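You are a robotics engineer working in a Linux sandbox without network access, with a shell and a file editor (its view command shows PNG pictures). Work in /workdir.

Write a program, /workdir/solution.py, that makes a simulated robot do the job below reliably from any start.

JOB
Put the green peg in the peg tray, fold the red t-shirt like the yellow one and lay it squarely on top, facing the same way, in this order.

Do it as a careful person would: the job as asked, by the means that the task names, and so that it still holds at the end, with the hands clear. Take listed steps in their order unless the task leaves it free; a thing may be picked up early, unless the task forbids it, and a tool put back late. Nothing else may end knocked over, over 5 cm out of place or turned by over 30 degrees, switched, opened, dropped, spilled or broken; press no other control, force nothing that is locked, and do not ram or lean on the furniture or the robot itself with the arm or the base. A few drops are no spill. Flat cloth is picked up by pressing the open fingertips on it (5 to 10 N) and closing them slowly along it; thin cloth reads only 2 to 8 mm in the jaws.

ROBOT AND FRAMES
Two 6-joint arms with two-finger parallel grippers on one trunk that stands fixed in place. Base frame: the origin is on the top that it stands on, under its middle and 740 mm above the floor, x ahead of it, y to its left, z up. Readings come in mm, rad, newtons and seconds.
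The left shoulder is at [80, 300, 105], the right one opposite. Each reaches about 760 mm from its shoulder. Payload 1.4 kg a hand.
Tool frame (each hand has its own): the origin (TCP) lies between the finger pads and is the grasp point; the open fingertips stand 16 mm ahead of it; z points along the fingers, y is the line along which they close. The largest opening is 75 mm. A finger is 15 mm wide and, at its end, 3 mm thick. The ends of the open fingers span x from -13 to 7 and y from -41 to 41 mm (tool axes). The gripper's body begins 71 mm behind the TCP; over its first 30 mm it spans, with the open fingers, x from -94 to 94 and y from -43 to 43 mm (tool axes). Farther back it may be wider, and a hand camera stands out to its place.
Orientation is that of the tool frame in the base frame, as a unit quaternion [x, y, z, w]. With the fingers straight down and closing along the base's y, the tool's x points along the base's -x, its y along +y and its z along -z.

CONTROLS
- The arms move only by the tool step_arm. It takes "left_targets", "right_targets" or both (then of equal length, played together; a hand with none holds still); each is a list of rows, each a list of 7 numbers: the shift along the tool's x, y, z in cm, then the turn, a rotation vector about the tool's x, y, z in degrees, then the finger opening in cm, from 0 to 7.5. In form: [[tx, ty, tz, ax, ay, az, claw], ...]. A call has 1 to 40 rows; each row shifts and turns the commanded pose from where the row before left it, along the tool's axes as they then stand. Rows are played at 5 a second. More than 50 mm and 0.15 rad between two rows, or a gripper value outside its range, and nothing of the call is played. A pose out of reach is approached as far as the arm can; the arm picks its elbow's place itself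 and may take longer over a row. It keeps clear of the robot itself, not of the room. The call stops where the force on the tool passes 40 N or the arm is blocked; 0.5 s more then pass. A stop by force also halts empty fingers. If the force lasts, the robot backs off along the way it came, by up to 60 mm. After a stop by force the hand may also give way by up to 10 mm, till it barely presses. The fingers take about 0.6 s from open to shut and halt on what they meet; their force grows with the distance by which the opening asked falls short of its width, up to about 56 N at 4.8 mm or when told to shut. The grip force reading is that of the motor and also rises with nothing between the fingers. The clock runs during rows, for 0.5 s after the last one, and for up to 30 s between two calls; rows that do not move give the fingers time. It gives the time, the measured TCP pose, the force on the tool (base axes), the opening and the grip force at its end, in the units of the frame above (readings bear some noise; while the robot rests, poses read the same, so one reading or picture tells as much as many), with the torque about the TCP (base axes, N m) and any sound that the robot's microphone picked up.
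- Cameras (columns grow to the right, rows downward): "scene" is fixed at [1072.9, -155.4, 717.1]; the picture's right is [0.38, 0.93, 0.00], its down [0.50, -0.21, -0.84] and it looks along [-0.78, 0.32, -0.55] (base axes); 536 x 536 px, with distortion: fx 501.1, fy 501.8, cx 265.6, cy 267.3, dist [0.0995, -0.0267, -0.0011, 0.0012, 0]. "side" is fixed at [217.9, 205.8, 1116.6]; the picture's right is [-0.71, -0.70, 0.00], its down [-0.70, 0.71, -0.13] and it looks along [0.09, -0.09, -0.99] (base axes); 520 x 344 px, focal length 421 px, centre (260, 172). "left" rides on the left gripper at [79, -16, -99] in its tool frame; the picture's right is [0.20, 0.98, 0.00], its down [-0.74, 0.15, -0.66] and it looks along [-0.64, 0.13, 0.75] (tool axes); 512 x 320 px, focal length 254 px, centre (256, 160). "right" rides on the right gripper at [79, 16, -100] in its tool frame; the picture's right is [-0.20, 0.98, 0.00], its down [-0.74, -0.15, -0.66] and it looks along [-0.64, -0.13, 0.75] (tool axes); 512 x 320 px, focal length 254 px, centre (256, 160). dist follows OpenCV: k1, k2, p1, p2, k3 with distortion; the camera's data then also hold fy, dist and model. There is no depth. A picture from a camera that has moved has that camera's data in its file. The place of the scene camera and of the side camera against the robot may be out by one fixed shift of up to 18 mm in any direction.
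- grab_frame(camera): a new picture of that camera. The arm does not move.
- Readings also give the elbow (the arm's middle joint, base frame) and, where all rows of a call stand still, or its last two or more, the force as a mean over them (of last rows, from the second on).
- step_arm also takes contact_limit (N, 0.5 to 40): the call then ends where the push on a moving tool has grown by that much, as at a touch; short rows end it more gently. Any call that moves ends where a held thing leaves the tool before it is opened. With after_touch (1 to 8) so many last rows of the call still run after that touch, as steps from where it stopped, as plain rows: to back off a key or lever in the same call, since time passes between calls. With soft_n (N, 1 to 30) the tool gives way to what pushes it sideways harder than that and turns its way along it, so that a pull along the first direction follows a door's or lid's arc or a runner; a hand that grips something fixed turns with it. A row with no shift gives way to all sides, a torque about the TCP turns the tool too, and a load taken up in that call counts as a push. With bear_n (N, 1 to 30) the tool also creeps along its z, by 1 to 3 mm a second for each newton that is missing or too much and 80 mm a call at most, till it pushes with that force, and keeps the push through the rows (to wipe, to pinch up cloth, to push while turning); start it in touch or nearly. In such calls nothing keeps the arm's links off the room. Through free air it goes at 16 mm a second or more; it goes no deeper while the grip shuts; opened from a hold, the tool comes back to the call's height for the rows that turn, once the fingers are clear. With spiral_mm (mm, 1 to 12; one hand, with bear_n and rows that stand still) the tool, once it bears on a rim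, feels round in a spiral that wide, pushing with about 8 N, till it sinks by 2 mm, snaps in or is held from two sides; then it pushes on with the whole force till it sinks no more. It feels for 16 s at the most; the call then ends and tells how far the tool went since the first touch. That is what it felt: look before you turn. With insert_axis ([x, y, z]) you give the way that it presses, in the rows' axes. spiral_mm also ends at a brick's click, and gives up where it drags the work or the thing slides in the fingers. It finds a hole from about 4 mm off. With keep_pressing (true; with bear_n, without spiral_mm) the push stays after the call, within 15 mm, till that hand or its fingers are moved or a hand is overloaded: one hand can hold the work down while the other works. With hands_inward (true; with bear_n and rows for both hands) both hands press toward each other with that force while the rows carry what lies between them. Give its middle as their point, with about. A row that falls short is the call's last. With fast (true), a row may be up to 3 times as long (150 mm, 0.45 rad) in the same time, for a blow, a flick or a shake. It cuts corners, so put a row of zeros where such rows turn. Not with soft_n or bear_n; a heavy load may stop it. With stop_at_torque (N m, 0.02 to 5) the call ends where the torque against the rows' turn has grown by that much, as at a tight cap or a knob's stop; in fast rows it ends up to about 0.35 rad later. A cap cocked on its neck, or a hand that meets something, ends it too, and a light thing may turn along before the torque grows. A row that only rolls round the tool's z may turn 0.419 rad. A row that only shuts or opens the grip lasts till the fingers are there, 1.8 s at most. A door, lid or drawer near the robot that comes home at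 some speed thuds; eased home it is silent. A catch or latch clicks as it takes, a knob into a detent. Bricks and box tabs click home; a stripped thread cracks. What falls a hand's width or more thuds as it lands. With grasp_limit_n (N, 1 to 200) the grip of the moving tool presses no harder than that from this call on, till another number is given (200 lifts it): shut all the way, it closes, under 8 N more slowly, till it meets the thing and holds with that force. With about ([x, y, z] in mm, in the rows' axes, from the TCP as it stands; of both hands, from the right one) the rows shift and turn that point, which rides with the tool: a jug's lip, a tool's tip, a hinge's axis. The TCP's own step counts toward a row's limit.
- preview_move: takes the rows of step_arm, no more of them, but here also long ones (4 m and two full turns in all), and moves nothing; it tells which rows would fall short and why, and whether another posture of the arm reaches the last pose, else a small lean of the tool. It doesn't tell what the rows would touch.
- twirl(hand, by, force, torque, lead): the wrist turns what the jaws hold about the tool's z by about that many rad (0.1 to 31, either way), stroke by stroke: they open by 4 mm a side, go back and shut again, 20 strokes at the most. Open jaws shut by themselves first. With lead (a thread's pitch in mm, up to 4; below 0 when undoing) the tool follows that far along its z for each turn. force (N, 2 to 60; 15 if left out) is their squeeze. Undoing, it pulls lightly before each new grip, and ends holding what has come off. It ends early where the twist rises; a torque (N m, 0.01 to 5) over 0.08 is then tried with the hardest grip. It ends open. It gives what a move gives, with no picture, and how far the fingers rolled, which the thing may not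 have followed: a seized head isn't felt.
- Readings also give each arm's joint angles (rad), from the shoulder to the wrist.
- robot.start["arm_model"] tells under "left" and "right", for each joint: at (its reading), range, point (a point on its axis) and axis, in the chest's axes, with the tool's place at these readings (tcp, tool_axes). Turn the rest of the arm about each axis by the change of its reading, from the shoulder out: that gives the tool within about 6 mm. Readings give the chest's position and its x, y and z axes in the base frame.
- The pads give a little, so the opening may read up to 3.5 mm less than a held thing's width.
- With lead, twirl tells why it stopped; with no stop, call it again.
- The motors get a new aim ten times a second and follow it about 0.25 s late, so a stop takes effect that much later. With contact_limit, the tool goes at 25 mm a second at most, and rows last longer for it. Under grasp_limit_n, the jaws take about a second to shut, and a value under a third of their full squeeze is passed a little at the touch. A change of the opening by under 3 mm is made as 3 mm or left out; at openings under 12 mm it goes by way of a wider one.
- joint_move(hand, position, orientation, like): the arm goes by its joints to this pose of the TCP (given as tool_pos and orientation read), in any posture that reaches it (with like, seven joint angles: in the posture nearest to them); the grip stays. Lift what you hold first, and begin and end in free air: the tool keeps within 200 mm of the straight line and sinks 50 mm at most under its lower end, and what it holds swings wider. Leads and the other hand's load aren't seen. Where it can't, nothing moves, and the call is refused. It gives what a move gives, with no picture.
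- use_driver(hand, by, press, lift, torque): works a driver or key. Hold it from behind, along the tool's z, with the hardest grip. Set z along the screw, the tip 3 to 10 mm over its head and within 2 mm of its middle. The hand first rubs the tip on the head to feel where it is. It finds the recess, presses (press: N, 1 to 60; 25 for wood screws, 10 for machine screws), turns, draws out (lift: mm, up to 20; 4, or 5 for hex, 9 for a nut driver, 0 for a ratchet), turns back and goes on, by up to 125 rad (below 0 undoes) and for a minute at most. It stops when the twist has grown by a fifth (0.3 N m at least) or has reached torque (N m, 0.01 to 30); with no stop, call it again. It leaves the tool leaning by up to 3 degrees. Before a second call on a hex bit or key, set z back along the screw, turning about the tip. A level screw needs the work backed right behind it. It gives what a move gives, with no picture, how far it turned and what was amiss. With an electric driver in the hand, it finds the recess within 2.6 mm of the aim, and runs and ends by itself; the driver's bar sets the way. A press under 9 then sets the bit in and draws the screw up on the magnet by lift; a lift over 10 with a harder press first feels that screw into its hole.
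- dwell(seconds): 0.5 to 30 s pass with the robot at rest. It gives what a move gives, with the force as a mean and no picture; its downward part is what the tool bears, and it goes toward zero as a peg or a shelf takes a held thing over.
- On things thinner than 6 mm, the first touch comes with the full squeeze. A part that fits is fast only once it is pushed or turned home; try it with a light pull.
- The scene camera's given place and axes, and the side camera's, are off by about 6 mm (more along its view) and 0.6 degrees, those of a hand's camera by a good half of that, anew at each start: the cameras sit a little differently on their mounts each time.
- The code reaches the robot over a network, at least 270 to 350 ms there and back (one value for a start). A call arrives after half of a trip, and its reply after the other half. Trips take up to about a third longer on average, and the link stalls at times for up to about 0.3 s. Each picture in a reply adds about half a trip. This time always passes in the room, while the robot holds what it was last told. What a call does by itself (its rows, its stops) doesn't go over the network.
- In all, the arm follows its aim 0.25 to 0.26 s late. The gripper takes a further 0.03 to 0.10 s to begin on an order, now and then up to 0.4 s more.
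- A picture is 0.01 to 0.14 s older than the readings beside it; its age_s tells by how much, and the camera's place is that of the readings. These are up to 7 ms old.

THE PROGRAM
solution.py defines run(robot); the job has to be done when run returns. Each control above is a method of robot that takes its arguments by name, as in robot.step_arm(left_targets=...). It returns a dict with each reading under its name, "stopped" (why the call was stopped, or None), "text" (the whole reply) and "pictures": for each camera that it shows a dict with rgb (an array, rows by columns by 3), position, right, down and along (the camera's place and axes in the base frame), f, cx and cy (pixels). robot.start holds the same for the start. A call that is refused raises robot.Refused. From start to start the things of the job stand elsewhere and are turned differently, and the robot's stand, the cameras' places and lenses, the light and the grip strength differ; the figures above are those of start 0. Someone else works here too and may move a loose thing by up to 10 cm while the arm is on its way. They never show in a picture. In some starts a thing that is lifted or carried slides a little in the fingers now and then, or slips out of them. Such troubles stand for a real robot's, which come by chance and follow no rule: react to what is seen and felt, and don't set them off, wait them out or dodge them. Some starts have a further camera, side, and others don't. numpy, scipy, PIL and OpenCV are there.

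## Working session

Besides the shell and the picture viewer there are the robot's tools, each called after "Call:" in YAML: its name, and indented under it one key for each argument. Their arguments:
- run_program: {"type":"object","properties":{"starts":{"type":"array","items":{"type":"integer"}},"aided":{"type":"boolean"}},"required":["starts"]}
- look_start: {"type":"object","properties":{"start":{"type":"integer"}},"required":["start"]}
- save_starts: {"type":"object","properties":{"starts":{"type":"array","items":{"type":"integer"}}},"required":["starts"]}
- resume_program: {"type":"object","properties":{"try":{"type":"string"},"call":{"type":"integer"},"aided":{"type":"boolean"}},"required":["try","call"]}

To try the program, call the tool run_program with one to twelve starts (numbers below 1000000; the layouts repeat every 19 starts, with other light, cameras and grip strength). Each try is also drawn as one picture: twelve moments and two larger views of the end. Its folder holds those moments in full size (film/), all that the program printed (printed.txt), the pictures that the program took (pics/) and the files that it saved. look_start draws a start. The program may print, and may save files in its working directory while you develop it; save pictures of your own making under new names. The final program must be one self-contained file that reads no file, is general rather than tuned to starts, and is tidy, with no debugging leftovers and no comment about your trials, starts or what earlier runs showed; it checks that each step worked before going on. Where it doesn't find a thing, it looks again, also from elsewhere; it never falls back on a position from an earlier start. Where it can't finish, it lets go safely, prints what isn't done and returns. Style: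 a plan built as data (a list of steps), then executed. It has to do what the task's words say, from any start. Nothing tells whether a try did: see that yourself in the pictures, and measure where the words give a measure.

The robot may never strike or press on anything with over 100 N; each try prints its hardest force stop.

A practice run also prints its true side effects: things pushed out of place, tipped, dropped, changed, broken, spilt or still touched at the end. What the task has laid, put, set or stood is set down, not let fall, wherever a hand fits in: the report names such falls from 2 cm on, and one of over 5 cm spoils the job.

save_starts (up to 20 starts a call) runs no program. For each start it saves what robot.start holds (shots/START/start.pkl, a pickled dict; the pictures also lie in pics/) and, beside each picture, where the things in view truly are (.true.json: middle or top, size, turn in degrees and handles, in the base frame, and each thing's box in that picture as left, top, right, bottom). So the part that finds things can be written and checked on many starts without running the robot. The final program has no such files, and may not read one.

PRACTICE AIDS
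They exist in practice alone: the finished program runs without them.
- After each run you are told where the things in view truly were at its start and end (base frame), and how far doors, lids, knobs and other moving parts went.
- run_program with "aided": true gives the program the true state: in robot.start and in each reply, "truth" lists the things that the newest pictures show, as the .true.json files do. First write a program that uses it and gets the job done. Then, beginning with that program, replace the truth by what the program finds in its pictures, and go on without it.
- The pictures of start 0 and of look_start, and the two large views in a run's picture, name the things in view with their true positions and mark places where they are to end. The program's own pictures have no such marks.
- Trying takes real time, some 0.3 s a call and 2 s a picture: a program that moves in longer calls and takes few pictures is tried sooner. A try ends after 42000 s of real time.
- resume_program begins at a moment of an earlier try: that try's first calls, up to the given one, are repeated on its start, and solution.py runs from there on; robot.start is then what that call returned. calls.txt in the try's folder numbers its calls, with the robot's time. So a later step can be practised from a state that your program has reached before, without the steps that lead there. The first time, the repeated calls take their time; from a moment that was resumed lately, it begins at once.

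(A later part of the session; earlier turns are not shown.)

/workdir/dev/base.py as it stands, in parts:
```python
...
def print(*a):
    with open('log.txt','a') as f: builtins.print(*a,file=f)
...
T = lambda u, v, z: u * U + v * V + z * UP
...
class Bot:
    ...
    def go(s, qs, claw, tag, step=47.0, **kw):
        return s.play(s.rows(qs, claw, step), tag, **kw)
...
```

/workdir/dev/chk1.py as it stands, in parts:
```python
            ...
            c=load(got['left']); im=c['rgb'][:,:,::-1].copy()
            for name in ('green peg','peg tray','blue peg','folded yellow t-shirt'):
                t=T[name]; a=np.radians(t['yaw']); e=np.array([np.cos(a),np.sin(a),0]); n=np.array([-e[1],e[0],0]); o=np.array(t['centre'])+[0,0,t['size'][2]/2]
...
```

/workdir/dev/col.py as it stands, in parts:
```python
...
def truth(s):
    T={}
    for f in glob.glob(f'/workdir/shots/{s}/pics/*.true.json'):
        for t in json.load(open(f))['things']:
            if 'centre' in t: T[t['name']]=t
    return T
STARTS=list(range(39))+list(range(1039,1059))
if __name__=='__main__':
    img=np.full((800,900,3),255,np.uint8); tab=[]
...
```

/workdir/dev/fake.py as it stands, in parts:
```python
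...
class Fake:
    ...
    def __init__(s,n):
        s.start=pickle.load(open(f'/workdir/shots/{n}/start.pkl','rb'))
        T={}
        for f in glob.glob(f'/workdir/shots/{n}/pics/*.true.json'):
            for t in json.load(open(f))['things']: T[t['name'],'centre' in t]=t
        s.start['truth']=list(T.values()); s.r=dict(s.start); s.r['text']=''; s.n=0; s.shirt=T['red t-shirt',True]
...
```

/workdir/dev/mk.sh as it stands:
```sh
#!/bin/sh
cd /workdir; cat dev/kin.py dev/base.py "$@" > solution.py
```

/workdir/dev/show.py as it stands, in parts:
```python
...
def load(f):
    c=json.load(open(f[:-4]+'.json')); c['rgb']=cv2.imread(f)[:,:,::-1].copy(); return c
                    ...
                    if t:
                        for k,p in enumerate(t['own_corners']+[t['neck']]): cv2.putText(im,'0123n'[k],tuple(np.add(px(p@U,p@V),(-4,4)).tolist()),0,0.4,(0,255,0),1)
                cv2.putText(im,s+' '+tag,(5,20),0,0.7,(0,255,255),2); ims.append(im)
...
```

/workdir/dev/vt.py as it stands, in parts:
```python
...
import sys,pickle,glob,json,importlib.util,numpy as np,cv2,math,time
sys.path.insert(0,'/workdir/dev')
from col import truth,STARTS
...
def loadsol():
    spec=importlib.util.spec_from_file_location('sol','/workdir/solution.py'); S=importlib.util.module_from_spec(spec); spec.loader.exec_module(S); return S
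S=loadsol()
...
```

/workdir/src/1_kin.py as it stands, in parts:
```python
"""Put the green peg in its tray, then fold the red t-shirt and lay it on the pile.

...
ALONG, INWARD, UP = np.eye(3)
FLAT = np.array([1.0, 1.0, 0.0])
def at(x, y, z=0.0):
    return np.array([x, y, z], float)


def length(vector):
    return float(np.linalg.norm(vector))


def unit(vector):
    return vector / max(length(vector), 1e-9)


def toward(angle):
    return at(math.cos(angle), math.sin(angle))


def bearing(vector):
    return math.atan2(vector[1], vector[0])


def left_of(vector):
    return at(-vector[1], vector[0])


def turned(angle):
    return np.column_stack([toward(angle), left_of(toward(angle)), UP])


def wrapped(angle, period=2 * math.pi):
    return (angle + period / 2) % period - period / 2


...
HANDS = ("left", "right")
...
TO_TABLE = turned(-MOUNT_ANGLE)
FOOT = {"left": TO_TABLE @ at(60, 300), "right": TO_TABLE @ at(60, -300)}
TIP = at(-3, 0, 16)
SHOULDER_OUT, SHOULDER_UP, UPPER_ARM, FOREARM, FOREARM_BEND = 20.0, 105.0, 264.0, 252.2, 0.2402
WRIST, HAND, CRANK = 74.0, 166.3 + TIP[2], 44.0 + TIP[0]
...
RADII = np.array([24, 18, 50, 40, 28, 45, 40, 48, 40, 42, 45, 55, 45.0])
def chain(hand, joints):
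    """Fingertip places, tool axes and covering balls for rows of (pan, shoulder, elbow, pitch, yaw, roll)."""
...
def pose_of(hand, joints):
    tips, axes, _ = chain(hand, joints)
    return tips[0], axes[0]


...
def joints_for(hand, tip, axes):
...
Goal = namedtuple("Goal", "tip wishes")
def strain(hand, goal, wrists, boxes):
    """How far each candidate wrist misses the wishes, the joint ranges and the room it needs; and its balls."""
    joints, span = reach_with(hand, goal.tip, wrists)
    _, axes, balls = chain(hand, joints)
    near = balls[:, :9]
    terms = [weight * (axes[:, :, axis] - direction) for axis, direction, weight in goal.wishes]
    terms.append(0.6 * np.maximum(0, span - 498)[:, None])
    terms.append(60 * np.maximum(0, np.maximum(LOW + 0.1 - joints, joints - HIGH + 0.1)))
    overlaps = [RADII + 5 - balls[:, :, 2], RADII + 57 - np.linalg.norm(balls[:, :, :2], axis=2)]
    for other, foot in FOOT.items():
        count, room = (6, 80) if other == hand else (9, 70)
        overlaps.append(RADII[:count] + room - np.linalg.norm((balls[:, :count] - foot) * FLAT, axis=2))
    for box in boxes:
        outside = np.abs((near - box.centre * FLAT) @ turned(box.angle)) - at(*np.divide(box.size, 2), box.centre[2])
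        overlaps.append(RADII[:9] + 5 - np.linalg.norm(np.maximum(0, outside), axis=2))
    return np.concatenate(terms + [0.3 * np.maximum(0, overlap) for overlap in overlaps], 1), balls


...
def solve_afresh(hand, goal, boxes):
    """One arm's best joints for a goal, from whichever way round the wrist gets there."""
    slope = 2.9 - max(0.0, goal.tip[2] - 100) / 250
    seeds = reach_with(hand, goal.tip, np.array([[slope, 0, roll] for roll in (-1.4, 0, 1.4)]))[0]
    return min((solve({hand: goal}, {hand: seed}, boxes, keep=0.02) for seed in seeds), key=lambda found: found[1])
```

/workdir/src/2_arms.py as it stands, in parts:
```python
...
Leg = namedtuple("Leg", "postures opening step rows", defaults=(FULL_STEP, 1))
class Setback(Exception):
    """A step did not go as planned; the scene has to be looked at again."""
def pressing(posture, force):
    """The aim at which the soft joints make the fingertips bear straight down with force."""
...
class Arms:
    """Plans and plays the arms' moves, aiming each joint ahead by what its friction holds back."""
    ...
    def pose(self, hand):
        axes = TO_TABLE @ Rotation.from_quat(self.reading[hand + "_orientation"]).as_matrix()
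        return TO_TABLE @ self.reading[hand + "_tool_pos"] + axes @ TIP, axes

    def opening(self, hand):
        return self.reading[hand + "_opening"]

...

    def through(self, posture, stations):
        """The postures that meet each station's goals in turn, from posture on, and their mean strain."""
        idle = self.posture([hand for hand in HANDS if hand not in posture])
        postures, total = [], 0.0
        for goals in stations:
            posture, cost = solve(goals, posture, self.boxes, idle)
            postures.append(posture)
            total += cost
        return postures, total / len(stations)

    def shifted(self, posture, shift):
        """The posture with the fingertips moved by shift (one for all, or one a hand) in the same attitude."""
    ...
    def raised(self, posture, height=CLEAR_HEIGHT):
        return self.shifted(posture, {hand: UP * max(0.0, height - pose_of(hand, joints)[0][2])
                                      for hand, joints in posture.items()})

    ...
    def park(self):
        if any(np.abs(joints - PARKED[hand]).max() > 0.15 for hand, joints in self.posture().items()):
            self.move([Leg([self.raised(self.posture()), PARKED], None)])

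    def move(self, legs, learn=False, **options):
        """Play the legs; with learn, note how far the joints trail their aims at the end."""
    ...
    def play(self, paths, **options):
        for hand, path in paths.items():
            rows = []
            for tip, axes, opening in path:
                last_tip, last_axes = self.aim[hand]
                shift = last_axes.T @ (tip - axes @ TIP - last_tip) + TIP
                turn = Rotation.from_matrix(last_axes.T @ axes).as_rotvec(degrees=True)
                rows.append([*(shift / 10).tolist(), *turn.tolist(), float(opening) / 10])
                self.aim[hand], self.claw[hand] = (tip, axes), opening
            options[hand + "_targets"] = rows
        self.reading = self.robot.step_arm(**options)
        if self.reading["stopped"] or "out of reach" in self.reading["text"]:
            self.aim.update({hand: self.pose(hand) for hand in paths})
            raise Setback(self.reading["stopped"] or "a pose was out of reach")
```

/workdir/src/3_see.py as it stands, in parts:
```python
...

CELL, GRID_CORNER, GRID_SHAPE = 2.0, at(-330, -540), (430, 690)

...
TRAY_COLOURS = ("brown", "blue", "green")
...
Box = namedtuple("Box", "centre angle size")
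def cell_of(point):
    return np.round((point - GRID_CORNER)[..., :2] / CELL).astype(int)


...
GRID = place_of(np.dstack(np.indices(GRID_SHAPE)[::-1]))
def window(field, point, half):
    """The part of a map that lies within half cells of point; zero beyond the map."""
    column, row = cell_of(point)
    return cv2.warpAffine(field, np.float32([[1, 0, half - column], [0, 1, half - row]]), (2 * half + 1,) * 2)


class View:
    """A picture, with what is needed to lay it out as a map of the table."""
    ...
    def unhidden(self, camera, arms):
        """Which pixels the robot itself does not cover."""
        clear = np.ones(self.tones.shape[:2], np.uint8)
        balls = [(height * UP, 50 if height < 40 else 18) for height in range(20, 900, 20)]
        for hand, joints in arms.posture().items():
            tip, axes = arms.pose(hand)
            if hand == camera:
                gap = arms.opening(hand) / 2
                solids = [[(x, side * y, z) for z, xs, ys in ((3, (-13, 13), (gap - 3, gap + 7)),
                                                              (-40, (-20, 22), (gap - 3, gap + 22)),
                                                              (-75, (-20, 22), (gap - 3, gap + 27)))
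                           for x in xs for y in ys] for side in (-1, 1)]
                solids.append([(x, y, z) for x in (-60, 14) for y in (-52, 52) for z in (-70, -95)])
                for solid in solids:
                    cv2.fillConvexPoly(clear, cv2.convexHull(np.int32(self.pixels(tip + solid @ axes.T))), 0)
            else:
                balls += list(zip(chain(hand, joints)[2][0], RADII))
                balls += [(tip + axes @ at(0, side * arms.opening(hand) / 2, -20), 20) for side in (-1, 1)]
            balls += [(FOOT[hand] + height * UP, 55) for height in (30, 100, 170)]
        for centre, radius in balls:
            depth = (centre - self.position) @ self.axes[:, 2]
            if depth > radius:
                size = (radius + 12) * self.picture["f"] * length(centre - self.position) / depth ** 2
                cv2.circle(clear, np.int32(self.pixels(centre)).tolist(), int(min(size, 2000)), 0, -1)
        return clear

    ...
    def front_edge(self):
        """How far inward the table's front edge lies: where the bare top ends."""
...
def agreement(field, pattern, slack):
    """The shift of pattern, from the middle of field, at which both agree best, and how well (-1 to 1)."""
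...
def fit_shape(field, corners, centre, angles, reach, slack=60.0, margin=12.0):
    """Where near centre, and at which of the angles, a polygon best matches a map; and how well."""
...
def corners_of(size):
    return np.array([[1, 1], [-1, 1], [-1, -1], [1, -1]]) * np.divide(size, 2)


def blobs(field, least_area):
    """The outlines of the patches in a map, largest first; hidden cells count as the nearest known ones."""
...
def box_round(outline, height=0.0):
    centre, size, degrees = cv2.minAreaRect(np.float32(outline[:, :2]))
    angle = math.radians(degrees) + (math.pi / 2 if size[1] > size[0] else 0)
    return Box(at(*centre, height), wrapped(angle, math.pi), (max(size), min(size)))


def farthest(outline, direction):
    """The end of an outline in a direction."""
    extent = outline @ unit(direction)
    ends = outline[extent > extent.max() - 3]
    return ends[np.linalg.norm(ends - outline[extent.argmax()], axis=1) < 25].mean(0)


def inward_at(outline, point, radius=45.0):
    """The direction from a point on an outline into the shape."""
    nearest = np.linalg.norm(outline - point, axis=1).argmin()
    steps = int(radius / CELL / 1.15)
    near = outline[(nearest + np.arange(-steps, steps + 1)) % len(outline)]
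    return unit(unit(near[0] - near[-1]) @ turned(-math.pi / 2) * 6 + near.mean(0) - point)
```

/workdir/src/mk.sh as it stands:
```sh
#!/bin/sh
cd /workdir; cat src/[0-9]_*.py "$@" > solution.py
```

```bash
cd /workdir
python3 - <<'E'
import re
p='src/1_kin.py'; s=open(p).read()
s=s.replace('TIP = at(-3, 0, 16)\n','POLE = unit(TO_TABLE @ at(-0.28, 0, 1))\nTIP = at(-3, 0, 16)\n')
s=s.replace('RADII + 57 - np.linalg.norm(balls[:, :, :2], axis=2)]','RADII + 62 - np.linalg.norm(np.cross(balls, POLE), axis=2)]')
open(p,'w').write(s)
p='src/3_see.py'; s=open(p).read()
s=s.replace('(height * UP, 50 if height < 40 else 18)','(height * POLE, 45 if height < 40 else 16)')
s=s.replace('GRID_SHAPE = 2.0, at(-330, -540), (430, 690)','GRID_SHAPE = 2.0, at(-230, -500), (390, 620)')
open(p,'w').write(s)
E
cat > src/4_work.py <<'E'


# ------------------------------------------------------------------------- looking and taking

HOVER, PRESS, HOLDING = 42.0, 6.0, 0.7
PEG_TOP, TRAY_TOP, PILE_TOP = 16.0, 30.0, 42.0

# Where the fingers go down: their middle, the line along which they close, their opening, and how far the hand
# moves while they close, so that one finger can stay where it is.
Pinch = namedtuple("Pinch", "point closing opening sweep", defaults=(np.zeros(3),))

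# A place for each hand, with the turn since the pinch, the way the fingers point, and how much these matter.
Station = namedtuple("Station", "places turn pointing firmness", defaults=(0.0, -UP, 1.0))


def attitude(closing, station):
    upright = turned(station.turn) @ np.column_stack([left_of(closing), closing, -UP])
    tilt = np.cross(-UP, unit(station.pointing))
    return Rotation.from_rotvec(unit(tilt) * math.asin(min(1.0, length(tilt)))).as_matrix() @ upright


class Bench:
    """The robot at its table: looks at it, and takes hold of things where the hand cameras see them."""

    def __init__(self, robot):
        self.robot, self.arms = robot, Arms(robot)
        self.whites = {camera: View(camera, picture, self.arms).white
                       for camera, picture in robot.start["pictures"].items()}
        self.misses, self.views, self.edge = [], [], None

    def grab(self, camera):
        shift = np.mean(self.misses, 0) if self.misses and camera == "side" else 0.0
        picture = self.robot.grab_frame(camera=camera)["pictures"][camera]
        return View(camera, picture, self.arms, self.whites[camera], shift)

    def look(self):
        self.arms.park()
        self.views = [self.grab("side")]
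        self.edge = self.views[0].front_edge()

    def map(self, colours, height, views=None):
        """The map from the first of the views that sees each cell; only what is on the table counts."""
        field = np.zeros(GRID_SHAPE, np.float32)
        for view in views or self.views:
            field = np.where(field == 0, view.map(colours, height), field)
        return np.where(GRID[..., 1] < self.edge - (20 if views else 0), np.float32(0 if views else -1), field)

    def find_box(self, colours, height, sizes):
        """The patch of these colours whose length and width lie within sizes."""
        field = self.map(colours, height)
        for outline in blobs(field, 0.5 * sizes[0][0] * sizes[1][0]):
            box = box_round(outline, height)
            if all(low <= side <= high for side, (low, high) in zip(box.size, sizes)):
                centre, angle, _ = fit_shape(field, corners_of(box.size), box.centre,
                                             box.angle + np.radians(np.arange(-6, 7, 1.5)), 10)
                return Box(centre, angle, box.size)
        raise Setback("nothing %s of the right size is in view" % colours[0])

    def find_again(self, view, colours, box, slack=25.0):
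        """The box as a hand camera sees it from close by."""
        centre, angle, score = fit_shape(self.map(colours, box.centre[2], [view]), corners_of(box.size), box.centre,
                                         box.angle + np.radians(np.arange(-12, 13, 2)), 50, slack)
        if score < 0.5:
            raise Setback("the %s thing is not where it was" % colours[0])
        return Box(centre, angle, box.size)

    def cloth(self, height=3.0):
        outlines = blobs(self.map(["red"], height), 8000)
        if not outlines:
            raise Setback("the red t-shirt is not in view")
        return outlines[0]

    def miss(self, hand, point, height):
        """How far from its place in the overview the hand's camera sees the cloth around point."""
        half, reach = 60, 22
        seen = window(self.map(["red"], height, [self.grab(hand)]), point, half)
        spread = cv2.getGaussianKernel(2 * half + 1, 45 / CELL)
        shift, score = agreement(window(self.map(["red"], height), point, half + reach),
                                 np.float32(seen * (spread @ spread.T)), 18.0)
        if score < 0.6:
            raise Setback("the cloth is not where it was")
        return -shift

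    def goals(self, closings, station, misses):
        wishes = {hand: attitude(closing, station).T for hand, closing in closings.items()}
        return {hand: Goal(station.places[hand] + misses.get(hand, 0),
                           [(axis, axes[axis], weight * station.firmness) for axis, weight in enumerate((1, 1, 1.5))])
                for hand, axes in wishes.items()}

    def stance(self, pinches, route=()):
        """The posture for the pinches, each hand the way round that also suits the route; and the closing lines."""
        goals, posture, closings = {}, {}, {}
        stations = [station for leg in route for station in leg.postures]
        for hand, pinch in pinches.items():
            options = []
            for closing in (pinch.closing, -pinch.closing):
                goal = Goal(pinch.point, [(1, closing, 6.0), (1, closing, 0.0), (2, -UP, 2.0)])
                found, cost = solve_afresh(hand, goal, self.arms.boxes)
                if stations:
                    cost += 2 * self.arms.through(found, [self.goals({hand: closing}, one, {}) for one in stations], {})[1]
                options.append((cost + 0.1 * found[hand][5] ** 2, goal, found[hand], closing))
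            _, goals[hand], posture[hand], closings[hand] = min(options, key=lambda option: option[0])
        return self.arms.through(posture, [goals] * 2)[0][-1], closings

    def legs(self, posture, closings, route, misses):
        """The route with postures in place of its stations."""
        legs = []
        for leg in route:
            postures = self.arms.through(posture, [self.goals(closings, one, misses) for one in leg.postures])[0]
            legs.append(leg._replace(postures=postures))
            posture = postures[-1]
        return legs

    def line_up(self, posture, opening, height):
        """Hover over the posture's places and find by how much each hand has to shift to be over them."""
        arms = self.arms
        points = {hand: pose_of(hand, joints)[0] for hand, joints in posture.items()}
        arms.travel(arms.shifted(posture, HOVER * UP), opening)
        misses = {hand: self.miss(hand, point, height) for hand, point in points.items()}
        if max(map(length, misses.values())) > 14:
            arms.move([Leg([arms.shifted(posture, {hand: miss + HOVER * UP for hand, miss in misses.items()})], opening, 12)])
            misses = {hand: self.miss(hand, point, height) for hand, point in points.items()}
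        return misses

    def settle(self, posture, opening):
        """Bring the fingertips to just over the posture, correcting for where the joints come to rest."""
        arms = self.arms
        for height in (30, 20):
            arms.move([Leg([arms.shifted(posture, height * UP)], opening, 12)], learn=True)
            if all(length((arms.pose(hand)[0] - pose_of(hand, joints)[0]) * FLAT) < 3 for hand, joints in posture.items()):
                break

    def carry(self, pinches, route, release, height=3.0):
        """Pinch the cloth, take it along the route and let it go."""
        arms, opening = self.arms, max(pinch.opening for pinch in pinches.values())
        posture, closings = self.stance(pinches, route)
        misses = self.line_up(posture, opening, height)
        posture = arms.shifted(posture, misses)
        closed = arms.shifted(posture, {hand: pinch.sweep for hand, pinch in pinches.items()})
        legs = self.legs(closed, closings, route + release, misses)
        self.settle(posture, opening)
        arms.move([Leg([arms.shifted(posture, 8 * UP)], opening, 14), Leg([posture], opening, 9),
                   Leg([pressing(posture, PRESS)], opening, 16), Leg([pressing(closed, PRESS + 0.5)], 0, rows=4)])
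        if min(arms.opening(hand) for hand in pinches) < HOLDING:
            raise Setback("the fingers closed on nothing")
        arms.move([Leg([arms.shifted(closed, 10 * UP)], 0)] + legs[:len(route)])
        held = min(arms.opening(hand) for hand in pinches) >= HOLDING
        arms.move(legs[len(route):])
        if not held:
            raise Setback("the cloth slipped from the fingers")

    def push(self, points, shift, force=3.0, height=3.0):
        """Slide the cloth along under lightly pressing fingertips."""
        arms = self.arms
        posture, _ = self.stance({hand: Pinch(point, unit(shift), 30) for hand, point in points.items()})
        posture = arms.shifted(posture, self.line_up(posture, 30, height))
        way = [arms.shifted(posture, shift * part) for part in (0, 0.1, 0.55, 1)]
        self.settle(posture, 30)
        arms.move([Leg([arms.shifted(posture, 8 * UP)], 30, 14), Leg([posture], 30, 9),
                   Leg([pressing(one, force) for one in way], 30, 20), Leg([arms.shifted(way[-1], 25 * UP)], 30, 30)])

    def let_go(self):
        """Open the hands where they are, low enough that nothing falls, and clear them."""
        arms = self.arms
        posture = arms.posture()
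        arms.move([Leg([arms.shifted(posture, 2 * UP)], 40, rows=3), Leg([arms.raised(posture)], 40, 30)])
E
python3 - <<'E'
p='/workdir/src/2_arms.py'; s=open(p).read()
s=s.replace('''    def through(self, posture, stations):
        """The postures that meet each station's goals in turn, from posture on, and their mean strain."""
        idle = self.posture([hand for hand in HANDS if hand not in posture])
''','''    def through(self, posture, stations, idle=None):
        """The postures that meet each station's goals in turn, from posture on, and their mean strain."""
        if idle is None:
            idle = self.posture([hand for hand in HANDS if hand not in posture])
''')
open(p,'w').write(s)
p='/workdir/src/4_work.py'; s=open(p).read()
s=s.replace("[(1, closing, 6.0), (1, closing, 0.0), (2, -UP, 2.0)]","[(1, closing, 8.0), (2, -UP, 2.0)]")
open(p,'w').write(s)
E
cat > src/5_job.py <<'E'


# ----------------------------------------------------------------------------------- the job

VAR = dict(bite=34, sweep=1.0, swing=0, lean=0.8, hem_along=False, hold="collar", push=3.0)

SHIRT_LENGTH, BODY_WIDTH = 418.0, 296.0


def edge_pinch(edge, inward, opening=None):
    """A pinch with the outer finger just on the cloth's edge, which it sweeps to the inner one."""
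    opening = opening or VAR["bite"]
    return Pinch(edge * FLAT + inward * (opening / 2 + 5) + edge[2] * UP, inward, opening, VAR["sweep"] * inward * opening / 2)


def held_point(pinch):
    """The spot of the cloth that ends between the fingertips."""
    return pinch.point + pinch.closing * pinch.opening / 2


def pair(middle, angle, span):
    return {"left": middle + toward(angle) * span / 2, "right": middle - toward(angle) * span / 2}


def letting_go(last, brush=np.zeros(3), opening=40):
    """Open the fingers, moving along brush, and lift them away."""
    def moved(shift):
        return [last._replace(places={hand: place + shift for hand, place in last.places.items()})]
    return [Leg(moved(0.4 * brush + UP), opening, rows=2), Leg(moved(brush + 14 * UP), opening, 25),
            Leg(moved(1.3 * brush + 80 * UP), opening)]


def lifting(pinches, top, turn):
    """Stations from the pinches up to the places top, rising first."""
    stations = []
    for part, rise in ((0.0, 0.2), (0.1, 0.45), (0.3, 0.75), (0.6, 0.97)):
        start = {hand: pinch.point for hand, pinch in pinches.items()}
        lines = [places["left"] - places["right"] for places in (start, top)]
        middle = sum((1 - part) * start[hand] + part * top[hand] for hand in HANDS) / 2
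        span = length(lines[0] * FLAT) + (length(lines[1] * FLAT) - length(lines[0] * FLAT)) * part
        places = pair(middle * FLAT, bearing(lines[0]) + turn * (part + rise) / 2, span)
        stations.append(Station({hand: places[hand] + rise * top[hand][2] * UP for hand in HANDS}, turn * (part + rise) / 2))
    return stations


def folding(pinches, lines, top, lean):
    """The route that turns the pinched edge over; lines gives each hand a point and the inward normal of its fold."""
    stations = []
    for angle in np.radians([25, 55, 90, 125, 155, 180]):
        places = {}
        for hand, pinch in pinches.items():
            point, inward = lines[hand]
            start = pinch.point + pinch.sweep
            beyond = (point - held_point(pinch)) @ inward
            travel = (point - start) @ inward + beyond - 0.6 * top
            part = (1 - math.cos(angle)) / 2
            places[hand] = start * FLAT + inward * travel * part + UP * (0.8 * beyond * math.sin(angle) + (top + 6) * part ** 0.3)
        stations.append(Station(places, 0.0, -UP - lean * part * inward))
    return [Leg(stations[:-1], 0, 36), Leg(stations[-1:], 0, 16)], letting_go(stations[-1], 36 * inward, 26)


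class Job(Bench):
    def put_peg(self):
        arms = self.arms
        self.look()
        peg = self.find_box(["green"], PEG_TOP - 4, ((75, 135), (8, 34)))
        tray = self.find_box(TRAY_COLOURS, TRAY_TOP, ((125, 185), (65, 115)))
        pile = self.find_box(["yellow"], PILE_TOP, ((150, 270), (120, 230)))
        arms.boxes = [tray, pile]
        posture, closings = self.stance({"left": Pinch(peg.centre * FLAT + 4 * UP, left_of(toward(peg.angle)), 46)})
        arms.travel(arms.shifted(posture, 55 * UP + 12 * left_of(closings["left"])), 46)
        seen = self.find_again(self.grab("left"), ["green"], peg._replace(size=(peg.size[0], 18)))
        self.misses.append((seen.centre - peg.centre) * FLAT)
        closing = left_of(toward(seen.angle))
        closing *= np.sign(closing @ closings["left"])
        posture = arms.through(posture, [{"left": Goal(seen.centre * FLAT + 4 * UP, [(1, closing, 8.0), (2, -UP, 2.0)])}])[0][0]
        self.settle(posture, 46)
        arms.move([Leg([arms.shifted(posture, 6 * UP)], 46, 14), Leg([posture], 46, 8), Leg([posture], 0)], grasp_limit_n=25)
        if not 11 < arms.opening("left") < 22:
            raise Setback("the peg is not between the fingers")

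        tray = tray._replace(centre=tray.centre + self.misses[-1])
        posture, closings = self.stance({"left": Pinch(tray.centre * FLAT + 10 * UP, left_of(toward(tray.angle)), 0)})
        arms.travel(arms.shifted(posture, 62 * UP + 30 * left_of(closings["left"])), 0)
        view = self.grab("left")
        tray = self.find_again(view, TRAY_COLOURS, tray)
        closing = left_of(toward(tray.angle))
        closing *= np.sign(closing @ closings["left"])
        other = GRID[(view.map(["blue"], 18) > 0) & (np.linalg.norm(GRID - tray.centre * FLAT, axis=2) < 70)]
        aside = -12 * np.sign((other.mean(0) - tray.centre) @ closing) if len(other) > 30 else 0
        posture = arms.through(posture, [{"left": Goal(tray.centre * FLAT + aside * closing + 10 * UP,
                                                        [(1, closing, 8.0), (2, -UP, 2.0)])}])[0][0]
        self.settle(arms.shifted(posture, 8 * UP), 0)
        arms.move([Leg([arms.shifted(posture, 6 * UP)], 0, 14), Leg([posture], 0, 8), Leg([posture], 27),
                   Leg([arms.shifted(posture, 50 * UP)], 27, 20)], grasp_limit_n=200)
        self.look()
        self.tray = self.find_box(TRAY_COLOURS, TRAY_TOP, ((125, 185), (65, 115)))
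        self.pile = self.find_box(["yellow"], PILE_TOP, ((150, 270), (120, 230)))
        arms.boxes = [self.tray, self.pile]
        self.room = (self.pile.centre + corners_of(self.pile.size) @ turned(self.pile.angle)[:, :2].T)[:, 0].min()

    def open_heap(self):
        outline = self.cloth(14)
        gaps = np.linalg.norm(outline[:, None] - outline, axis=2)
        ends = sorted(outline[list(np.unravel_index(gaps.argmax(), gaps.shape))], key=lambda end: end @ at(1, 1))
        ends = [farthest(outline, end - other) for end, other in (ends, ends[::-1])]
        line = unit(ends[1] - ends[0])
        pinches = {"right": Pinch(ends[0] + 19 * line + UP, line, 55), "left": Pinch(ends[1] - 19 * line + UP, left_of(line), 55)}
        span, middle, edge = gaps.max() + 22, min(215, self.room - 280), self.edge
        way = [(edge - 75, 315, 0), (edge - 75, 185, 0), (edge - 20, 75, 0), (edge + 80, 38, 0), (edge + 180, 36, 0.04),
               (-85, 30, 0.14), (-48, 10, 0.2)]
        stations = [Station(pair(at(middle, inward, up), angle, span - 2 * index), angle - bearing(line))
                    for index, (inward, up, angle) in enumerate(way)]
        self.carry(pinches, [Leg(lifting(pinches, stations[0].places, -bearing(line)) + stations, 0)],
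                   letting_go(stations[-1], opening=55), 14)
        self.look()

    def bare_hem(self):
        outline, edge = self.cloth(), self.edge
        sleeve = farthest(outline[outline[:, 0] > outline[:, 0].mean()], at(0.5, 1))
        hem = farthest(outline[outline[:, 1] < edge + 150], at(1, -0.35))
        line = unit(sleeve - hem)
        hem = hem + line * max(0, edge + 10 - hem[1]) / line[1]
        pinches = {"right": edge_pinch(hem + 14 * line + 3 * UP, left_of(line)),
                   "left": Pinch(sleeve + 22 * inward_at(outline, sleeve) + 2 * UP, left_of(line), 50)}
        span = length(held_point(pinches["right"]) - pinches["left"].point) - 5
        rise, last = 0.25 * span, edge + 318
        way = [(edge - 70, 310, 0, rise), (edge - 70, 180, 0, rise), (edge - 25, 70, 0.45 * rise, 0.8 * rise),
               (edge + 70, 38, 0.85 * rise, 0.45 * rise), (edge + 190, 36, 0.9 * rise, 15), (last - 35, 30, 0.9 * rise, 5),
               (last, 10, 0.9 * rise, 0)]
        stations = []
        for inward, up, ahead, above in way:
            ahead = min(ahead, 5 - inward)
            along = math.sqrt(span ** 2 - ahead ** 2 - above ** 2)
            stations.append(Station({"right": at(135, inward, up), "left": at(135 + along, inward + ahead, up + above)},
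                                    math.atan2(ahead, along) - bearing(line)))
        self.carry(pinches, [Leg(lifting(pinches, stations[0].places, -bearing(line)) + stations, 0)], letting_go(stations[-1], opening=50))
        self.look()

    def lay_flat(self):
        outline, edge = self.cloth(), self.edge
        corners = {"left": farthest(outline, at(-1, 1)), "right": farthest(outline, at(-1, -1))}
        line = unit(corners["left"] - corners["right"])
        corners["right"] = corners["right"] + line * max(0, edge + 4 - corners["right"][1])
        body = -left_of(line)
        pinches = {hand: edge_pinch(corners[hand] + 14 * side * line + 3 * UP, body) for hand, side in (("left", -1), ("right", 1))}
        span = min(length(corners["left"] - corners["right"]), BODY_WIDTH) - 28
        hang = SHIRT_LENGTH - VAR["bite"] - 5
        last = min(self.room - 22, 495) - VAR["bite"] / 2
        foot, turn = last - hang, math.pi / 2 - bearing(line)

        def station(along, up):
            return Station(pair(at(along, edge + 160, up), math.pi / 2, span), turn, firmness=0.7)

        rising = lifting(pinches, station(230, hang + 35).places, turn) + [station(200, hang + 35)]
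        laying = [station(foot + part * hang, up * hang) for part, up in ((0.14, 0.91), (0.42, 0.7), (0.72, 0.42), (0.93, 0.15))]
        route = [Leg(rising, 0)] + {
            0: [Leg([station(foot - 15, hang + 25)], 0, 35), Leg([station(foot - 15, hang + 5)], 0, rows=3)],
            1: [Leg([station(foot + 10, hang + 20)], 0)],
            2: [Leg([station(foot + 30, hang + 20)], 0, 80)]}[VAR["swing"]]
        route += [Leg(laying, 0), Leg([station(last, 10)], 0, 25)]
        self.carry(pinches, route, letting_go(station(last, 10), 20 * ALONG, 36))
        self.look()

    def spread_pose(self):
        """The middle of the collar's end and the direction toward the hem, of the shirt lying flat."""
        outline = self.cloth()
        centre, angle, score = fit_shape(self.map(["red"], 3), corners_of((SHIRT_LENGTH - 20, BODY_WIDTH)), outline.mean(0),
                                         np.radians(np.arange(-16, 17, 1.5)), 70, 200)
        return outline, centre, toward(angle), score

    def fold_side(self, outline, down, lines, side):
        """Fold one side in; side is 1 for the inner and -1 for the outer one."""
        out = side * left_of(down)
        top = (outline @ down).min()
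        hem = farthest(outline[outline @ down > top + 300], down + out)
        upper = outline[(outline @ down < top + 215) & (outline[:, 1] > self.edge + 8)]
        tip = farthest(upper, out - 0.15 * down)
        inward = unit(inward_at(outline, tip) - 1.5 * out)
        pinches = {"right": edge_pinch(tip + 4 * inward + 3 * UP, inward),
                   "left": edge_pinch(hem - 12 * out + 3 * UP, -down) if VAR["hem_along"] else edge_pinch(hem - 15 * down + 3 * UP, -out)}
        inward = -side * left_of(unit(lines[1] - lines[0]))
        self.carry(pinches, *folding(pinches, {hand: (lines[0], inward) for hand in HANDS}, 8, VAR["lean"]))
        self.look()

    def fold_inner(self):
        outline, centre, down, score = self.spread_pose()
        self.down, out = down, left_of(down)
        self.fold_side(outline, down, (centre - 200 * down + 93 * out, centre + 200 * down + 82 * out), 1)

    def inner_line(self):
        outline = self.cloth()
        along, across = outline @ self.down, outline @ left_of(self.down)
        ends = outline[(across > across.max() - 60) & (along > along.min() + 50) & (along < along.max() - 30)]
        slope, offset = np.polyfit(ends[:, 0], ends[:, 1], 1)
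        return outline, [at(x, offset + slope * x) for x in (outline[:, 0].min() + 20, outline[:, 0].max())]

    def draw_in(self):
        outline, (top, bottom) = self.inner_line()
        shift = self.edge + 305 - (top + 0.25 * (bottom - top))[1]
        if shift > 12:
            self.push({hand: top + part * (bottom - top) - 35 * INWARD + 7 * UP for hand, part in (("right", 0.22), ("left", 0.8))},
                      shift * INWARD, VAR["push"])
            self.look()

    def fold_outer(self):
        outline, (top, bottom) = self.inner_line()
        self.down = down = unit(bottom - top) @ turned(-0.027)
        self.fold_side(outline, down, (top - 186 * left_of(down), bottom - 164 * left_of(down)), -1)

    def fold_half(self):
        outline = self.cloth()
        down = toward(box_round(outline).angle)
        top, across = (outline @ down).min(), left_of(down)
        pinches = {hand: edge_pinch(farthest(outline[outline @ down > top + 330], down + side * across) - 15 * down + 5 * UP, -side * across)
                   for hand, side in (("left", 1), ("right", -1))}
        self.down = down
        self.carry(pinches, *folding(pinches, {hand: (down * (top + 224), -down) for hand in HANDS}, 16, VAR["lean"]))
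        self.look()

    def transfer(self):
        outline, down, pile = self.cloth(10), self.down, self.pile
        along, across = outline @ down, outline @ left_of(down)
        middle = (across.min() + across.max()) / 2
        neck = farthest(outline[np.abs(across - middle) < 12], -down)
        neck += left_of(down) * (middle - neck @ left_of(down))
        pinch = edge_pinch(neck + 6 * UP, down, VAR["bite"] + 14)
        hang = along.max() - held_point(pinch) @ down
        collar = toward(pile.angle) * np.sign(math.sin(pile.angle))
        foot = pile.centre - collar * (along.max() - along.min()) / 2
        turn = wrapped(bearing(collar) - bearing(down))
        start = pinch.point + pinch.sweep
        way = [Station({"left": start * FLAT + part * hang * down + up * hang * UP}) for part, up in ((0.1, 0.25), (0.4, 0.6), (0.8, 1.0))]
        over = foot - 10 * collar + (hang + 25) * UP
        way += [Station({"left": (1 - part) * way[-1].places["left"] * FLAT + part * over * FLAT + over[2] * UP}, turn * part, -UP - part * collar)
                for part in (0.3, 0.65)]
        hanging = Station({"left": over}, turn, -UP - 1.5 * collar, 2.0)
        laying = [Station({"left": foot + part * hang * collar + up * hang * UP}, turn, -UP - 1.4 * collar, 2.0)
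                  for part, up in ((0.0, 1.0), (0.18, 0.88), (0.45, 0.68), (0.75, 0.4), (0.93, 0.18), (1.0, 0.07))]
        self.carry({"left": pinch}, [Leg(way + [hanging], 0, 36), Leg(laying[:1], 0, rows=3), Leg(laying[1:], 0, 28)],
                   letting_go(laying[-1], 40 * collar, 24), 10)
        self.look()


PLAN = [Job.put_peg, Job.open_heap, Job.bare_hem, Job.lay_flat, Job.fold_inner, Job.draw_in, Job.fold_outer, Job.fold_half,
        Job.transfer]
E
cat > src/dbg.py <<'E'


# ======================= development only =======================
import builtins, time, traceback, pickle
np.set_printoptions(precision=1, suppress=True, linewidth=200)
def log(*a):
    with open('log.txt', 'a') as f: builtins.print(*a, file=f)
PEGS=[(252,-82),(206,-194),(263,-172),(315,-24),(235,-58),(181,-95),(191,-144),(225,153),(117,15),(317,-69),(196,-209),(171,18),(165,81),(273,-64),(156,-32),(247,-120),(233,-151),(59,-107),(191,6)]
DBG = dict(tag='', t0=time.time(), truth={}, n=0)
def layout(robot):
    p = [t for t in robot.start['truth'] if t['name'] == 'green peg'][0]['centre']
    return int(np.argmin([math.hypot(p[0] - a, p[1] - b) for a, b in PEGS]))
def wrap(cls, name, after=None, before=None):
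    inner = getattr(cls, name)
    def outer(self, *a, **k):
        if before: before(self, *a, **k)
        r = None
        try:
            r = inner(self, *a, **k); return r
        finally:
            if after: after(self, r, *a, **k)
    setattr(cls, name, outer)
def after_play(s, r, paths, **k):
    r = s.reading; DBG['n'] += 1
    extra = [l[:200] for l in r['text'].split('\n') if l and not l.startswith(('left_', 'right_', 'chest', 'clock', 'left joints', 'right joints'))]
    log(f"[{r['clock']:.1f}s real {time.time()-DBG['t0']:.0f}] {DBG['tag']} rows {len(next(iter(paths.values())))}", (r['stopped'] or '')[:150], extra or '')
def after_move(s, r, legs, **k):
    for h, q in legs[-1].postures[-1].items():
        p, R = s.pose(h); p1, R1 = pose_of(h, q)
        log('    ', h, 'at', p, 'err', p - p1, 'jerr', np.degrees(joints_for(h, p, R) - q), 'tilt', round(math.degrees(math.acos(min(1, -R[2, 2])))), 'open', s.opening(h), 'F', np.array(s.reading[h + '_wrist_force']))
wrap(Arms, 'play', after_play); wrap(Arms, 'move', after_move)
def tt(p): return (TO_TABLE @ p).round().astype(int).tolist()
def grab(self, camera):
    shift = np.mean(self.misses, 0) if self.misses and camera == "side" else 0.0
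    r = self.robot.grab_frame(camera=camera); DBG['n'] += 1
    for t in r.get('truth', []):
        if 'centre' in t: DBG['truth'][t['name']] = t
    t = DBG['truth'].get('red t-shirt')
    if t and camera == 'side':
        log('   truth', [tt(p) for p in t['own_corners']], 'neck', tt(t['neck']), 'open', t['lies_open'], 'top', t['top_z'], {k: v for k, v in t.items() if k not in ('name', 'centre', 'corners', 'own_corners', 'neck', 'lies_open', 'top_z', 'box')} or '')
    with open('snaps.txt', 'a') as f: builtins.print(repr((DBG['tag'], (camera,), DBG['truth'])), file=f)
    with open('states.pkl', 'ab') as f: pickle.dump((DBG['tag'], camera, DBG['n'], {k: v for k, v in self.arms.reading.items() if k != 'pictures'}, shift, self.whites, self.edge), f)
    return View(camera, r['pictures'][camera], self.arms, self.whites[camera], shift)
if 'Bench' in globals():
    Bench.grab = grab
    wrap(Bench, 'miss', lambda s, r, hand, point, height: log('   miss', hand, point, '->', r))
    wrap(Bench, 'find_box', lambda s, r, c, *a: log('   box', c, r))
    wrap(Bench, 'find_again', lambda s, r, v, c, box, *a: log('   again', c, r and (r.centre - box.centre, round(math.degrees(r.angle - box.angle)))))
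    wrap(Bench, 'look', lambda s, r: s.grab('scene') if DBG['tag'] in DBG.get('scene', ()) else None)
    wrap(Bench, 'carry', before=lambda s, pinches, *a, **k: log('   pinch', {h: (p.point, round(math.degrees(bearing(p.closing)))) for h, p in pinches.items()}))
def drive(robot, plan, job=None):
    job = job or Job(robot)
    for step in plan:
        DBG['tag'] = step.__name__
        for attempt in range(3):
            log('==', step.__name__, attempt, 'call', DBG['n'])
            try:
                step(job); break
            except Setback as e:
                log('   SETBACK', e)
                try: job.let_go(); job.look()
                except Setback as e: log('   SETBACK in let_go', e)
                if 'slipped' in str(e): return job
            except Exception:
                log(traceback.format_exc()); return job
        else: return job
    return job
E
cat > dev/r10.py <<'E'
def run(robot):
    L = layout(robot); k = [0, 2, 3, 4, 5, 6, 8, 9, 10, 12, 13, 15, 1, 7, 11, 14, 16, 17, 18].index(L) % 12
    VAR.update(swing=k % 3, bite=(34, 26)[k // 3 % 2], sweep=(1.0, 1.0, 0.0, 1.0)[k % 4], hem_along=k // 6, push=(3.0, 5.0)[k % 2])
    DBG['scene'] = ('lay_flat', 'fold_half', 'transfer')
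    log('VARIANT', L, VAR); drive(robot, PLAN)
E
cat > dev/fake2.py <<'E'
"""dry run: kinematic stand-in with drawn maps. python3 dev/fake2.py [-v] starts"""
import sys,pickle,json,glob,os,numpy as np,importlib.util,time,math,cv2
from scipy.spatial.transform import Rotation as Rot
sys.path.insert(0,'/workdir/dev')
from col import truth
def loadsol():
    spec=importlib.util.spec_from_file_location('sol','/workdir/solution.py'); S=importlib.util.module_from_spec(spec); spec.loader.exec_module(S); return S
HALF=[(0,15),(60,-5),(148,35),(243,115),(190,198),(148,178),(148,413)]
def shirt(stage,job):
    e=job.edge; u1=min(job.room-22,495); vc=e+160
    st=lambda pts,vc:[(u1-413+t,vc+s) for s,t in pts]
    other=[(-s,t) for s,t in HALF[::-1]]; inner=[(0,15),(60,-5),(93,10),(82,413)]; vc2=e+305-90
    d=min(215,job.room-280)-215
    return {'bare_hem':[(65+d,-80),(370+d,-8),(372+d,-60),(345+d,-72),(465+d,-330),(380+d,-420),(150+d,-420),(80+d,-280),(0+d,-280)],
      'lay_flat':[(118,e+335),(118,e+39),(360,e+39),(420,e-40),(500,e+80),(450,e+380),(400,e+380),(360,e+335)],
      'fold_inner':st(HALF+other,vc),'draw_in':st(inner+other,vc),'fold_outer':st(inner+other,vc2),
      'fold_half':st(inner+[(-s,t) for s,t in inner[::-1]],vc2),'transfer':st([(0,15),(60,-5),(93,10),(88,219),(-88,219),(-93,10),(-60,-5)],vc2)}.get(stage)
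class Fake:
    class Refused(Exception): pass
    def __init__(s,n):
        s.start=pickle.load(open(f'/workdir/shots/{n}/start.pkl','rb')); s.T=truth(n)
        s.start['truth']=list(s.T.values()); s.r=dict(s.start); s.r['text']=''; s.warn={}
    def say(s,*a):
        key=(S.DBG['tag'],a[0],a[1])
        if key not in s.warn: s.warn[key]=1; S.log('WARN',S.DBG['tag'],*a)
    def step_arm(s,**k):
        r=dict(s.r); P={}
        for h in S.HANDS:
            if h+'_targets' in k:
                p=np.array(r[h+'_tool_pos']);R=Rot.from_quat(r[h+'_orientation']).as_matrix(); rows=k[h+'_targets']; assert 0<len(rows)<=40; P[h]=[]
                for row in rows:
                    m=3 if k.get('fast') else 1
                    assert np.linalg.norm(row[:3])<=5*m and np.radians(np.linalg.norm(row[3:6]))<=0.15*m and 0<=row[6]<=7.5,row
                    p=p+R@np.array(row[:3])*10; R=R@Rot.from_rotvec(np.radians(row[3:6])).as_matrix()
                    A=S.TO_TABLE@R; tip=S.TO_TABLE@p+A@S.TIP; q=S.joints_for(h,tip,A); P[h].append(q); t,_,b=S.chain(h,q); b=b[0]
                    if min((q-S.LOW).min(),(S.HIGH-q).min())<0.012 or S.length(t[0]-tip)>1: s.say('LIMIT',h,tip,np.degrees(q))
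                    c=(np.linalg.norm(np.cross(b,S.POLE),axis=1)-S.RADII).min()
                    if c<52: s.say('POLE',h,tip,round(c))
                    if S.length((tip-S.FOOT[h])[:2])<195 and tip[2]<200: s.say('OWN',h,tip)
                r[h+'_tool_pos']=p.tolist(); r[h+'_orientation']=Rot.from_matrix(R).as_quat().tolist(); r[h+'_opening']=max(16 if S.DBG['tag']=='put_peg' else 3,row[6]*10)
        for h in S.HANDS:
            if h not in P:
                A=S.TO_TABLE@Rot.from_quat(r[h+'_orientation']).as_matrix(); P[h]=[S.joints_for(h,S.TO_TABLE@r[h+'_tool_pos']+A@S.TIP,A)]*len(rows)
        a,b=(S.chain(h,np.array(P[h]))[2] for h in S.HANDS); c=(np.linalg.norm(a[:,:,None]-b[:,None],axis=3)-S.RADII[:,None]-S.RADII).min()
        if c<15: s.say('CLOSE','',round(c))
        r['clock']+=0.85+0.2*len(rows); s.r=r; return r
    def grab_frame(s,camera): return s.start
    def dwell(s,seconds): return s.r
def patch(f):
    def draw(pts):
        m=np.full(S.GRID_SHAPE,-1,np.float32); cv2.fillPoly(m,[S.cell_of(np.array([S.at(*p[:2]) for p in pts]))],1); return m
    def rect(n):
        t=f.T[n]; return S.TO_TABLE@t['centre']+S.corners_of(t['size'][:2])@S.turned(math.radians(t['yaw']-45))[:,:2].T
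    def mp(job,colours,height,views=None):
        c=colours[0]
        if c=='red':
            pts=shirt(S.DBG['tag'],job)
            if pts is None:
                t=f.T['red t-shirt']; oc=np.array(t['own_corners']); A=S.unit((S.TO_TABLE@(oc[3]-oc[2]))*S.FLAT)
                pts=[S.TO_TABLE@t['centre']+a*A+b*S.left_of(A) for a,b in [(-154,35),(-90,-60),(-20,-110),(50,-50),(117,0),(112,30),(0,90),(-100,75)]]
        else: pts=rect({'green':'green peg','brown':'peg tray','yellow':'folded yellow t-shirt'}[c])
        return np.where(S.GRID[...,1]<job.edge,np.float32(-1),draw(pts))
    S.Bench.map=mp
    S.View.front_edge=lambda v: -332. if (S.TO_TABLE@f.T['folded yellow t-shirt']['centre'])[1]>-190 else -382.
if __name__=='__main__':
    os.makedirs('/tmp/fk',exist_ok=True); os.chdir('/tmp/fk')
    for n in [int(a) for a in sys.argv[1:] if a.isdigit()]:
        for x in glob.glob('*'): os.remove(x)
        S=loadsol(); t=time.time(); f=Fake(n); patch(f); S.run(f); print('start',n,'cpu',round(time.time()-t,1),'clock',round(f.r['clock'],1))
        print(''.join(l[:200].rstrip()+'\n' for l in open('log.txt') if '-v' in sys.argv or not l.startswith(('     ','   truth','   box','   again','   miss','   pinch','[','==','VAR'))),end='')
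E
src/mk.sh src/dbg.py dev/r10.py; python3 dev/fake2.py -v 0 | cut -c1-170 | awk '!/^     /' | head -120
```

```text
start 0 cpu 2.6 clock 211.1
VARIANT 0 {'bite': 34, 'sweep': 1.0, 'swing': 0, 'lean': 0.8, 'hem_along': 0, 'hold': 'collar', 'push': 3.0}
== put_peg 0 call 0
[3.3s real 0] put_peg rows 12
   truth [[301, -132, 1], [256, -182, 1], [228, -214, 5], [349, -66, 1]] neck [190, -187, 1] open 0.24 top 73.0
   box ['green'] Box(centre=array([ 122., -236.,   12.]), angle=np.float64(0.33259073694730884), size=(103.93254089355469, 20.131078720092773))
   box ('brown', 'blue', 'green') Box(centre=array([676.,  78.,  30.]), angle=np.float64(-0.05400145005575485), size=(152.4801025390625, 88.03363800048828))
   box ['yellow'] Box(centre=array([ 636., -222.,   42.]), angle=np.float64(-1.5532542657062747), size=(230.31544494628906, 192.0055389404297))
[9.7s real 0] put_peg rows 28
   again ['green'] (array([0., 0., 0.]), 0)
[11.4s real 0] put_peg rows 4
[12.6s real 0] put_peg rows 2
[14.3s real 0] put_peg rows 4
[20.5s real 0] put_peg rows 27
   again ('brown', 'blue', 'green') (array([0., 0., 0.]), 0)
[21.9s real 0] put_peg rows 3
[23.2s real 0] put_peg rows 2
[25.2s real 0] put_peg rows 6
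[27.9s real 0] put_peg rows 9
   truth [[301, -132, 1], [256, -182, 1], [228, -214, 5], [349, -66, 1]] neck [190, -187, 1] open 0.24 top 73.0
   box ('brown', 'blue', 'green') Box(centre=array([676.,  78.,  30.]), angle=np.float64(-0.05400145005575485), size=(152.4801025390625, 88.03363800048828))
   box ['yellow'] Box(centre=array([ 636., -222.,   42.]), angle=np.float64(-1.5532542657062747), size=(230.31544494628906, 192.0055389404297))
== open_heap 0 call 14
   pinch {'right': (array([ 190.8, -233.6,    1. ]), 44), 'left': (array([356.4, -72.9,   1. ]), 134)}
[33.8s real 1] open_heap rows 25
   miss right [ 190.8 -233.6    1. ] -> [-0. -0. -0.]
   miss left [356.4 -72.9   1. ] -> [-0. -0. -0.]
[35.0s real 1] open_heap rows 2
[36.2s real 1] open_heap rows 2
[38.5s real 1] open_heap rows 7
[45.8s real 1] open_heap rows 32
[47.6s real 1] open_heap rows 5
[53.6s real 1] open_heap rows 26
   truth [[301, -132, 1], [256, -182, 1], [228, -214, 5], [349, -66, 1]] neck [190, -187, 1] open 0.24 top 73.0
== bare_hem 0 call 24
   pinch {'right': (array([ 438.1, -322.8,    3. ]), -164), 'left': (array([355.1, -26. ,   2. ]), -164)}
[60.1s real 1] bare_hem rows 28
   miss right [ 438.1 -322.8    3. ] -> [-0. -0. -0.]
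   miss left [355.1 -26.    2. ] -> [-0. -0. -0.]
[61.6s real 1] bare_hem rows 3
[62.8s real 1] bare_hem rows 2
[65.9s real 1] bare_hem rows 11
[74.7s real 1] bare_hem rows 40
[75.8s real 1] bare_hem rows 1
[77.6s real 1] bare_hem rows 5
[83.6s real 1] bare_hem rows 26
   truth [[301, -132, 1], [256, -182, 1], [228, -214, 5], [349, -66, 1]] neck [190, -187, 1] open 0.24 top 73.0
== lay_flat 0 call 35
   pinch {'left': (array([141.2, -63.2,   3. ]), 0), 'right': (array([ 141.2, -328.8,    3. ]), 0)}
[89.9s real 1] lay_flat rows 27
   miss left [141.2 -63.2   3. ] -> [-0. -0. -0.]
   miss right [ 141.2 -328.8    3. ] -> [-0. -0. -0.]
[91.1s real 1] lay_flat rows 2
[93.8s real 1] lay_flat rows 9
[102.6s real 1] lay_flat rows 40
[106.3s real 1] lay_flat rows 14
[108.3s real 1] lay_flat rows 6
[113.8s real 1] lay_flat rows 23
   truth [[301, -132, 1], [256, -182, 1], [228, -214, 5], [349, -66, 1]] neck [190, -187, 1] open 0.24 top 73.0
== fold_inner 0 call 46
   pinch {'right': (array([199.5,  -8.4,   3. ]), -87), 'left': (array([478. , -97.3,   3. ]), -90)}
[118.8s real 2] fold_inner rows 21
   miss right [199.5  -8.4   3. ] -> [-0. -0. -0.]
   miss left [478.  -97.3   3. ] -> [-0. -0. -0.]
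[120.1s real 2] fold_inner rows 2
[121.3s real 2] fold_inner rows 2
[124.0s real 2] fold_inner rows 9
[127.2s real 2] fold_inner rows 12
[129.3s real 2] fold_inner rows 6
[133.2s real 2] fold_inner rows 15
   truth [[301, -132, 1], [256, -182, 1], [228, -214, 5], [349, -66, 1]] neck [190, -187, 1] open 0.24 top 73.0
== draw_in 0 call 56
[137.6s real 2] draw_in rows 18
   miss right [ 185.1 -165.9    7. ] -> [-0. -0. -0.]
   miss left [ 414.8 -172.5    7. ] -> [-0. -0. -0.]
[138.8s real 2] draw_in rows 2
[141.5s real 2] draw_in rows 9
[145.6s real 2] draw_in rows 16
   truth [[301, -132, 1], [256, -182, 1], [228, -214, 5], [349, -66, 1]] neck [190, -187, 1] open 0.24 top 73.0
== fold_outer 0 call 63
   pinch {'right': (array([ 169.9, -345.5,    3. ]), 79), 'left': (array([ 477.7, -292.8,    3. ]), 90)}
[152.6s real 2] fold_outer rows 31
   miss right [ 169.9 -345.5    3. ] -> [-0. -0. -0.]
   miss left [ 477.7 -292.8    3. ] -> [-0. -0. -0.]
[153.9s real 2] fold_outer rows 2
[156.5s real 2] fold_outer rows 9
[159.2s real 2] fold_outer rows 9
[161.2s real 2] fold_outer rows 6
[167.1s real 2] fold_outer rows 25
   truth [[301, -132, 1], [256, -182, 1], [228, -214, 5], [349, -66, 1]] neck [190, -187, 1] open 0.24 top 73.0
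== fold_half 0 call 72
   pinch {'left': (array([ 477.8, -107.2,    5. ]), -90), 'right': (array([ 477.8, -224.8,    5. ]), 90)}
[172.5s real 2] fold_half rows 23
   miss left [ 477.8 -107.2    5. ] -> [-0. -0. -0.]
   miss right [ 477.8 -224.8    5. ] -> [-0. -0. -0.]
[173.8s real 2] fold_half rows 2
[175.0s real 2] fold_half rows 2
[178.3s real 2] fold_half rows 12
[182.9s real 2] fold_half rows 19
[185.0s real 2] fold_half rows 6
[189.4s real 2] fold_half rows 18
   truth [[301, -132, 1], [256, -182, 1], [228, -214, 5], [349, -66, 1]] neck [190, -187, 1] open 0.24 top 73.0
== transfer 0 call 83
   pinch {'left': (array([ 124.3, -167. ,    6. ]), 0)}
[194.7s real 2] transfer rows 22
   miss left [ 124.3 -167.     6. ] -> [-0. -0. -0.]
[195.9s real 3] transfer rows 2
[198.4s real 3] transfer rows 8
[205.8s real 3] transfer rows 33
[207.9s real 3] transfer rows 6
[211.1s real 3] transfer rows 12
   truth [[301, -132, 1], [256, -182, 1], [228, -214, 5], [349, -66, 1]] neck [190, -187, 1] open 0.24 top 73.0
```

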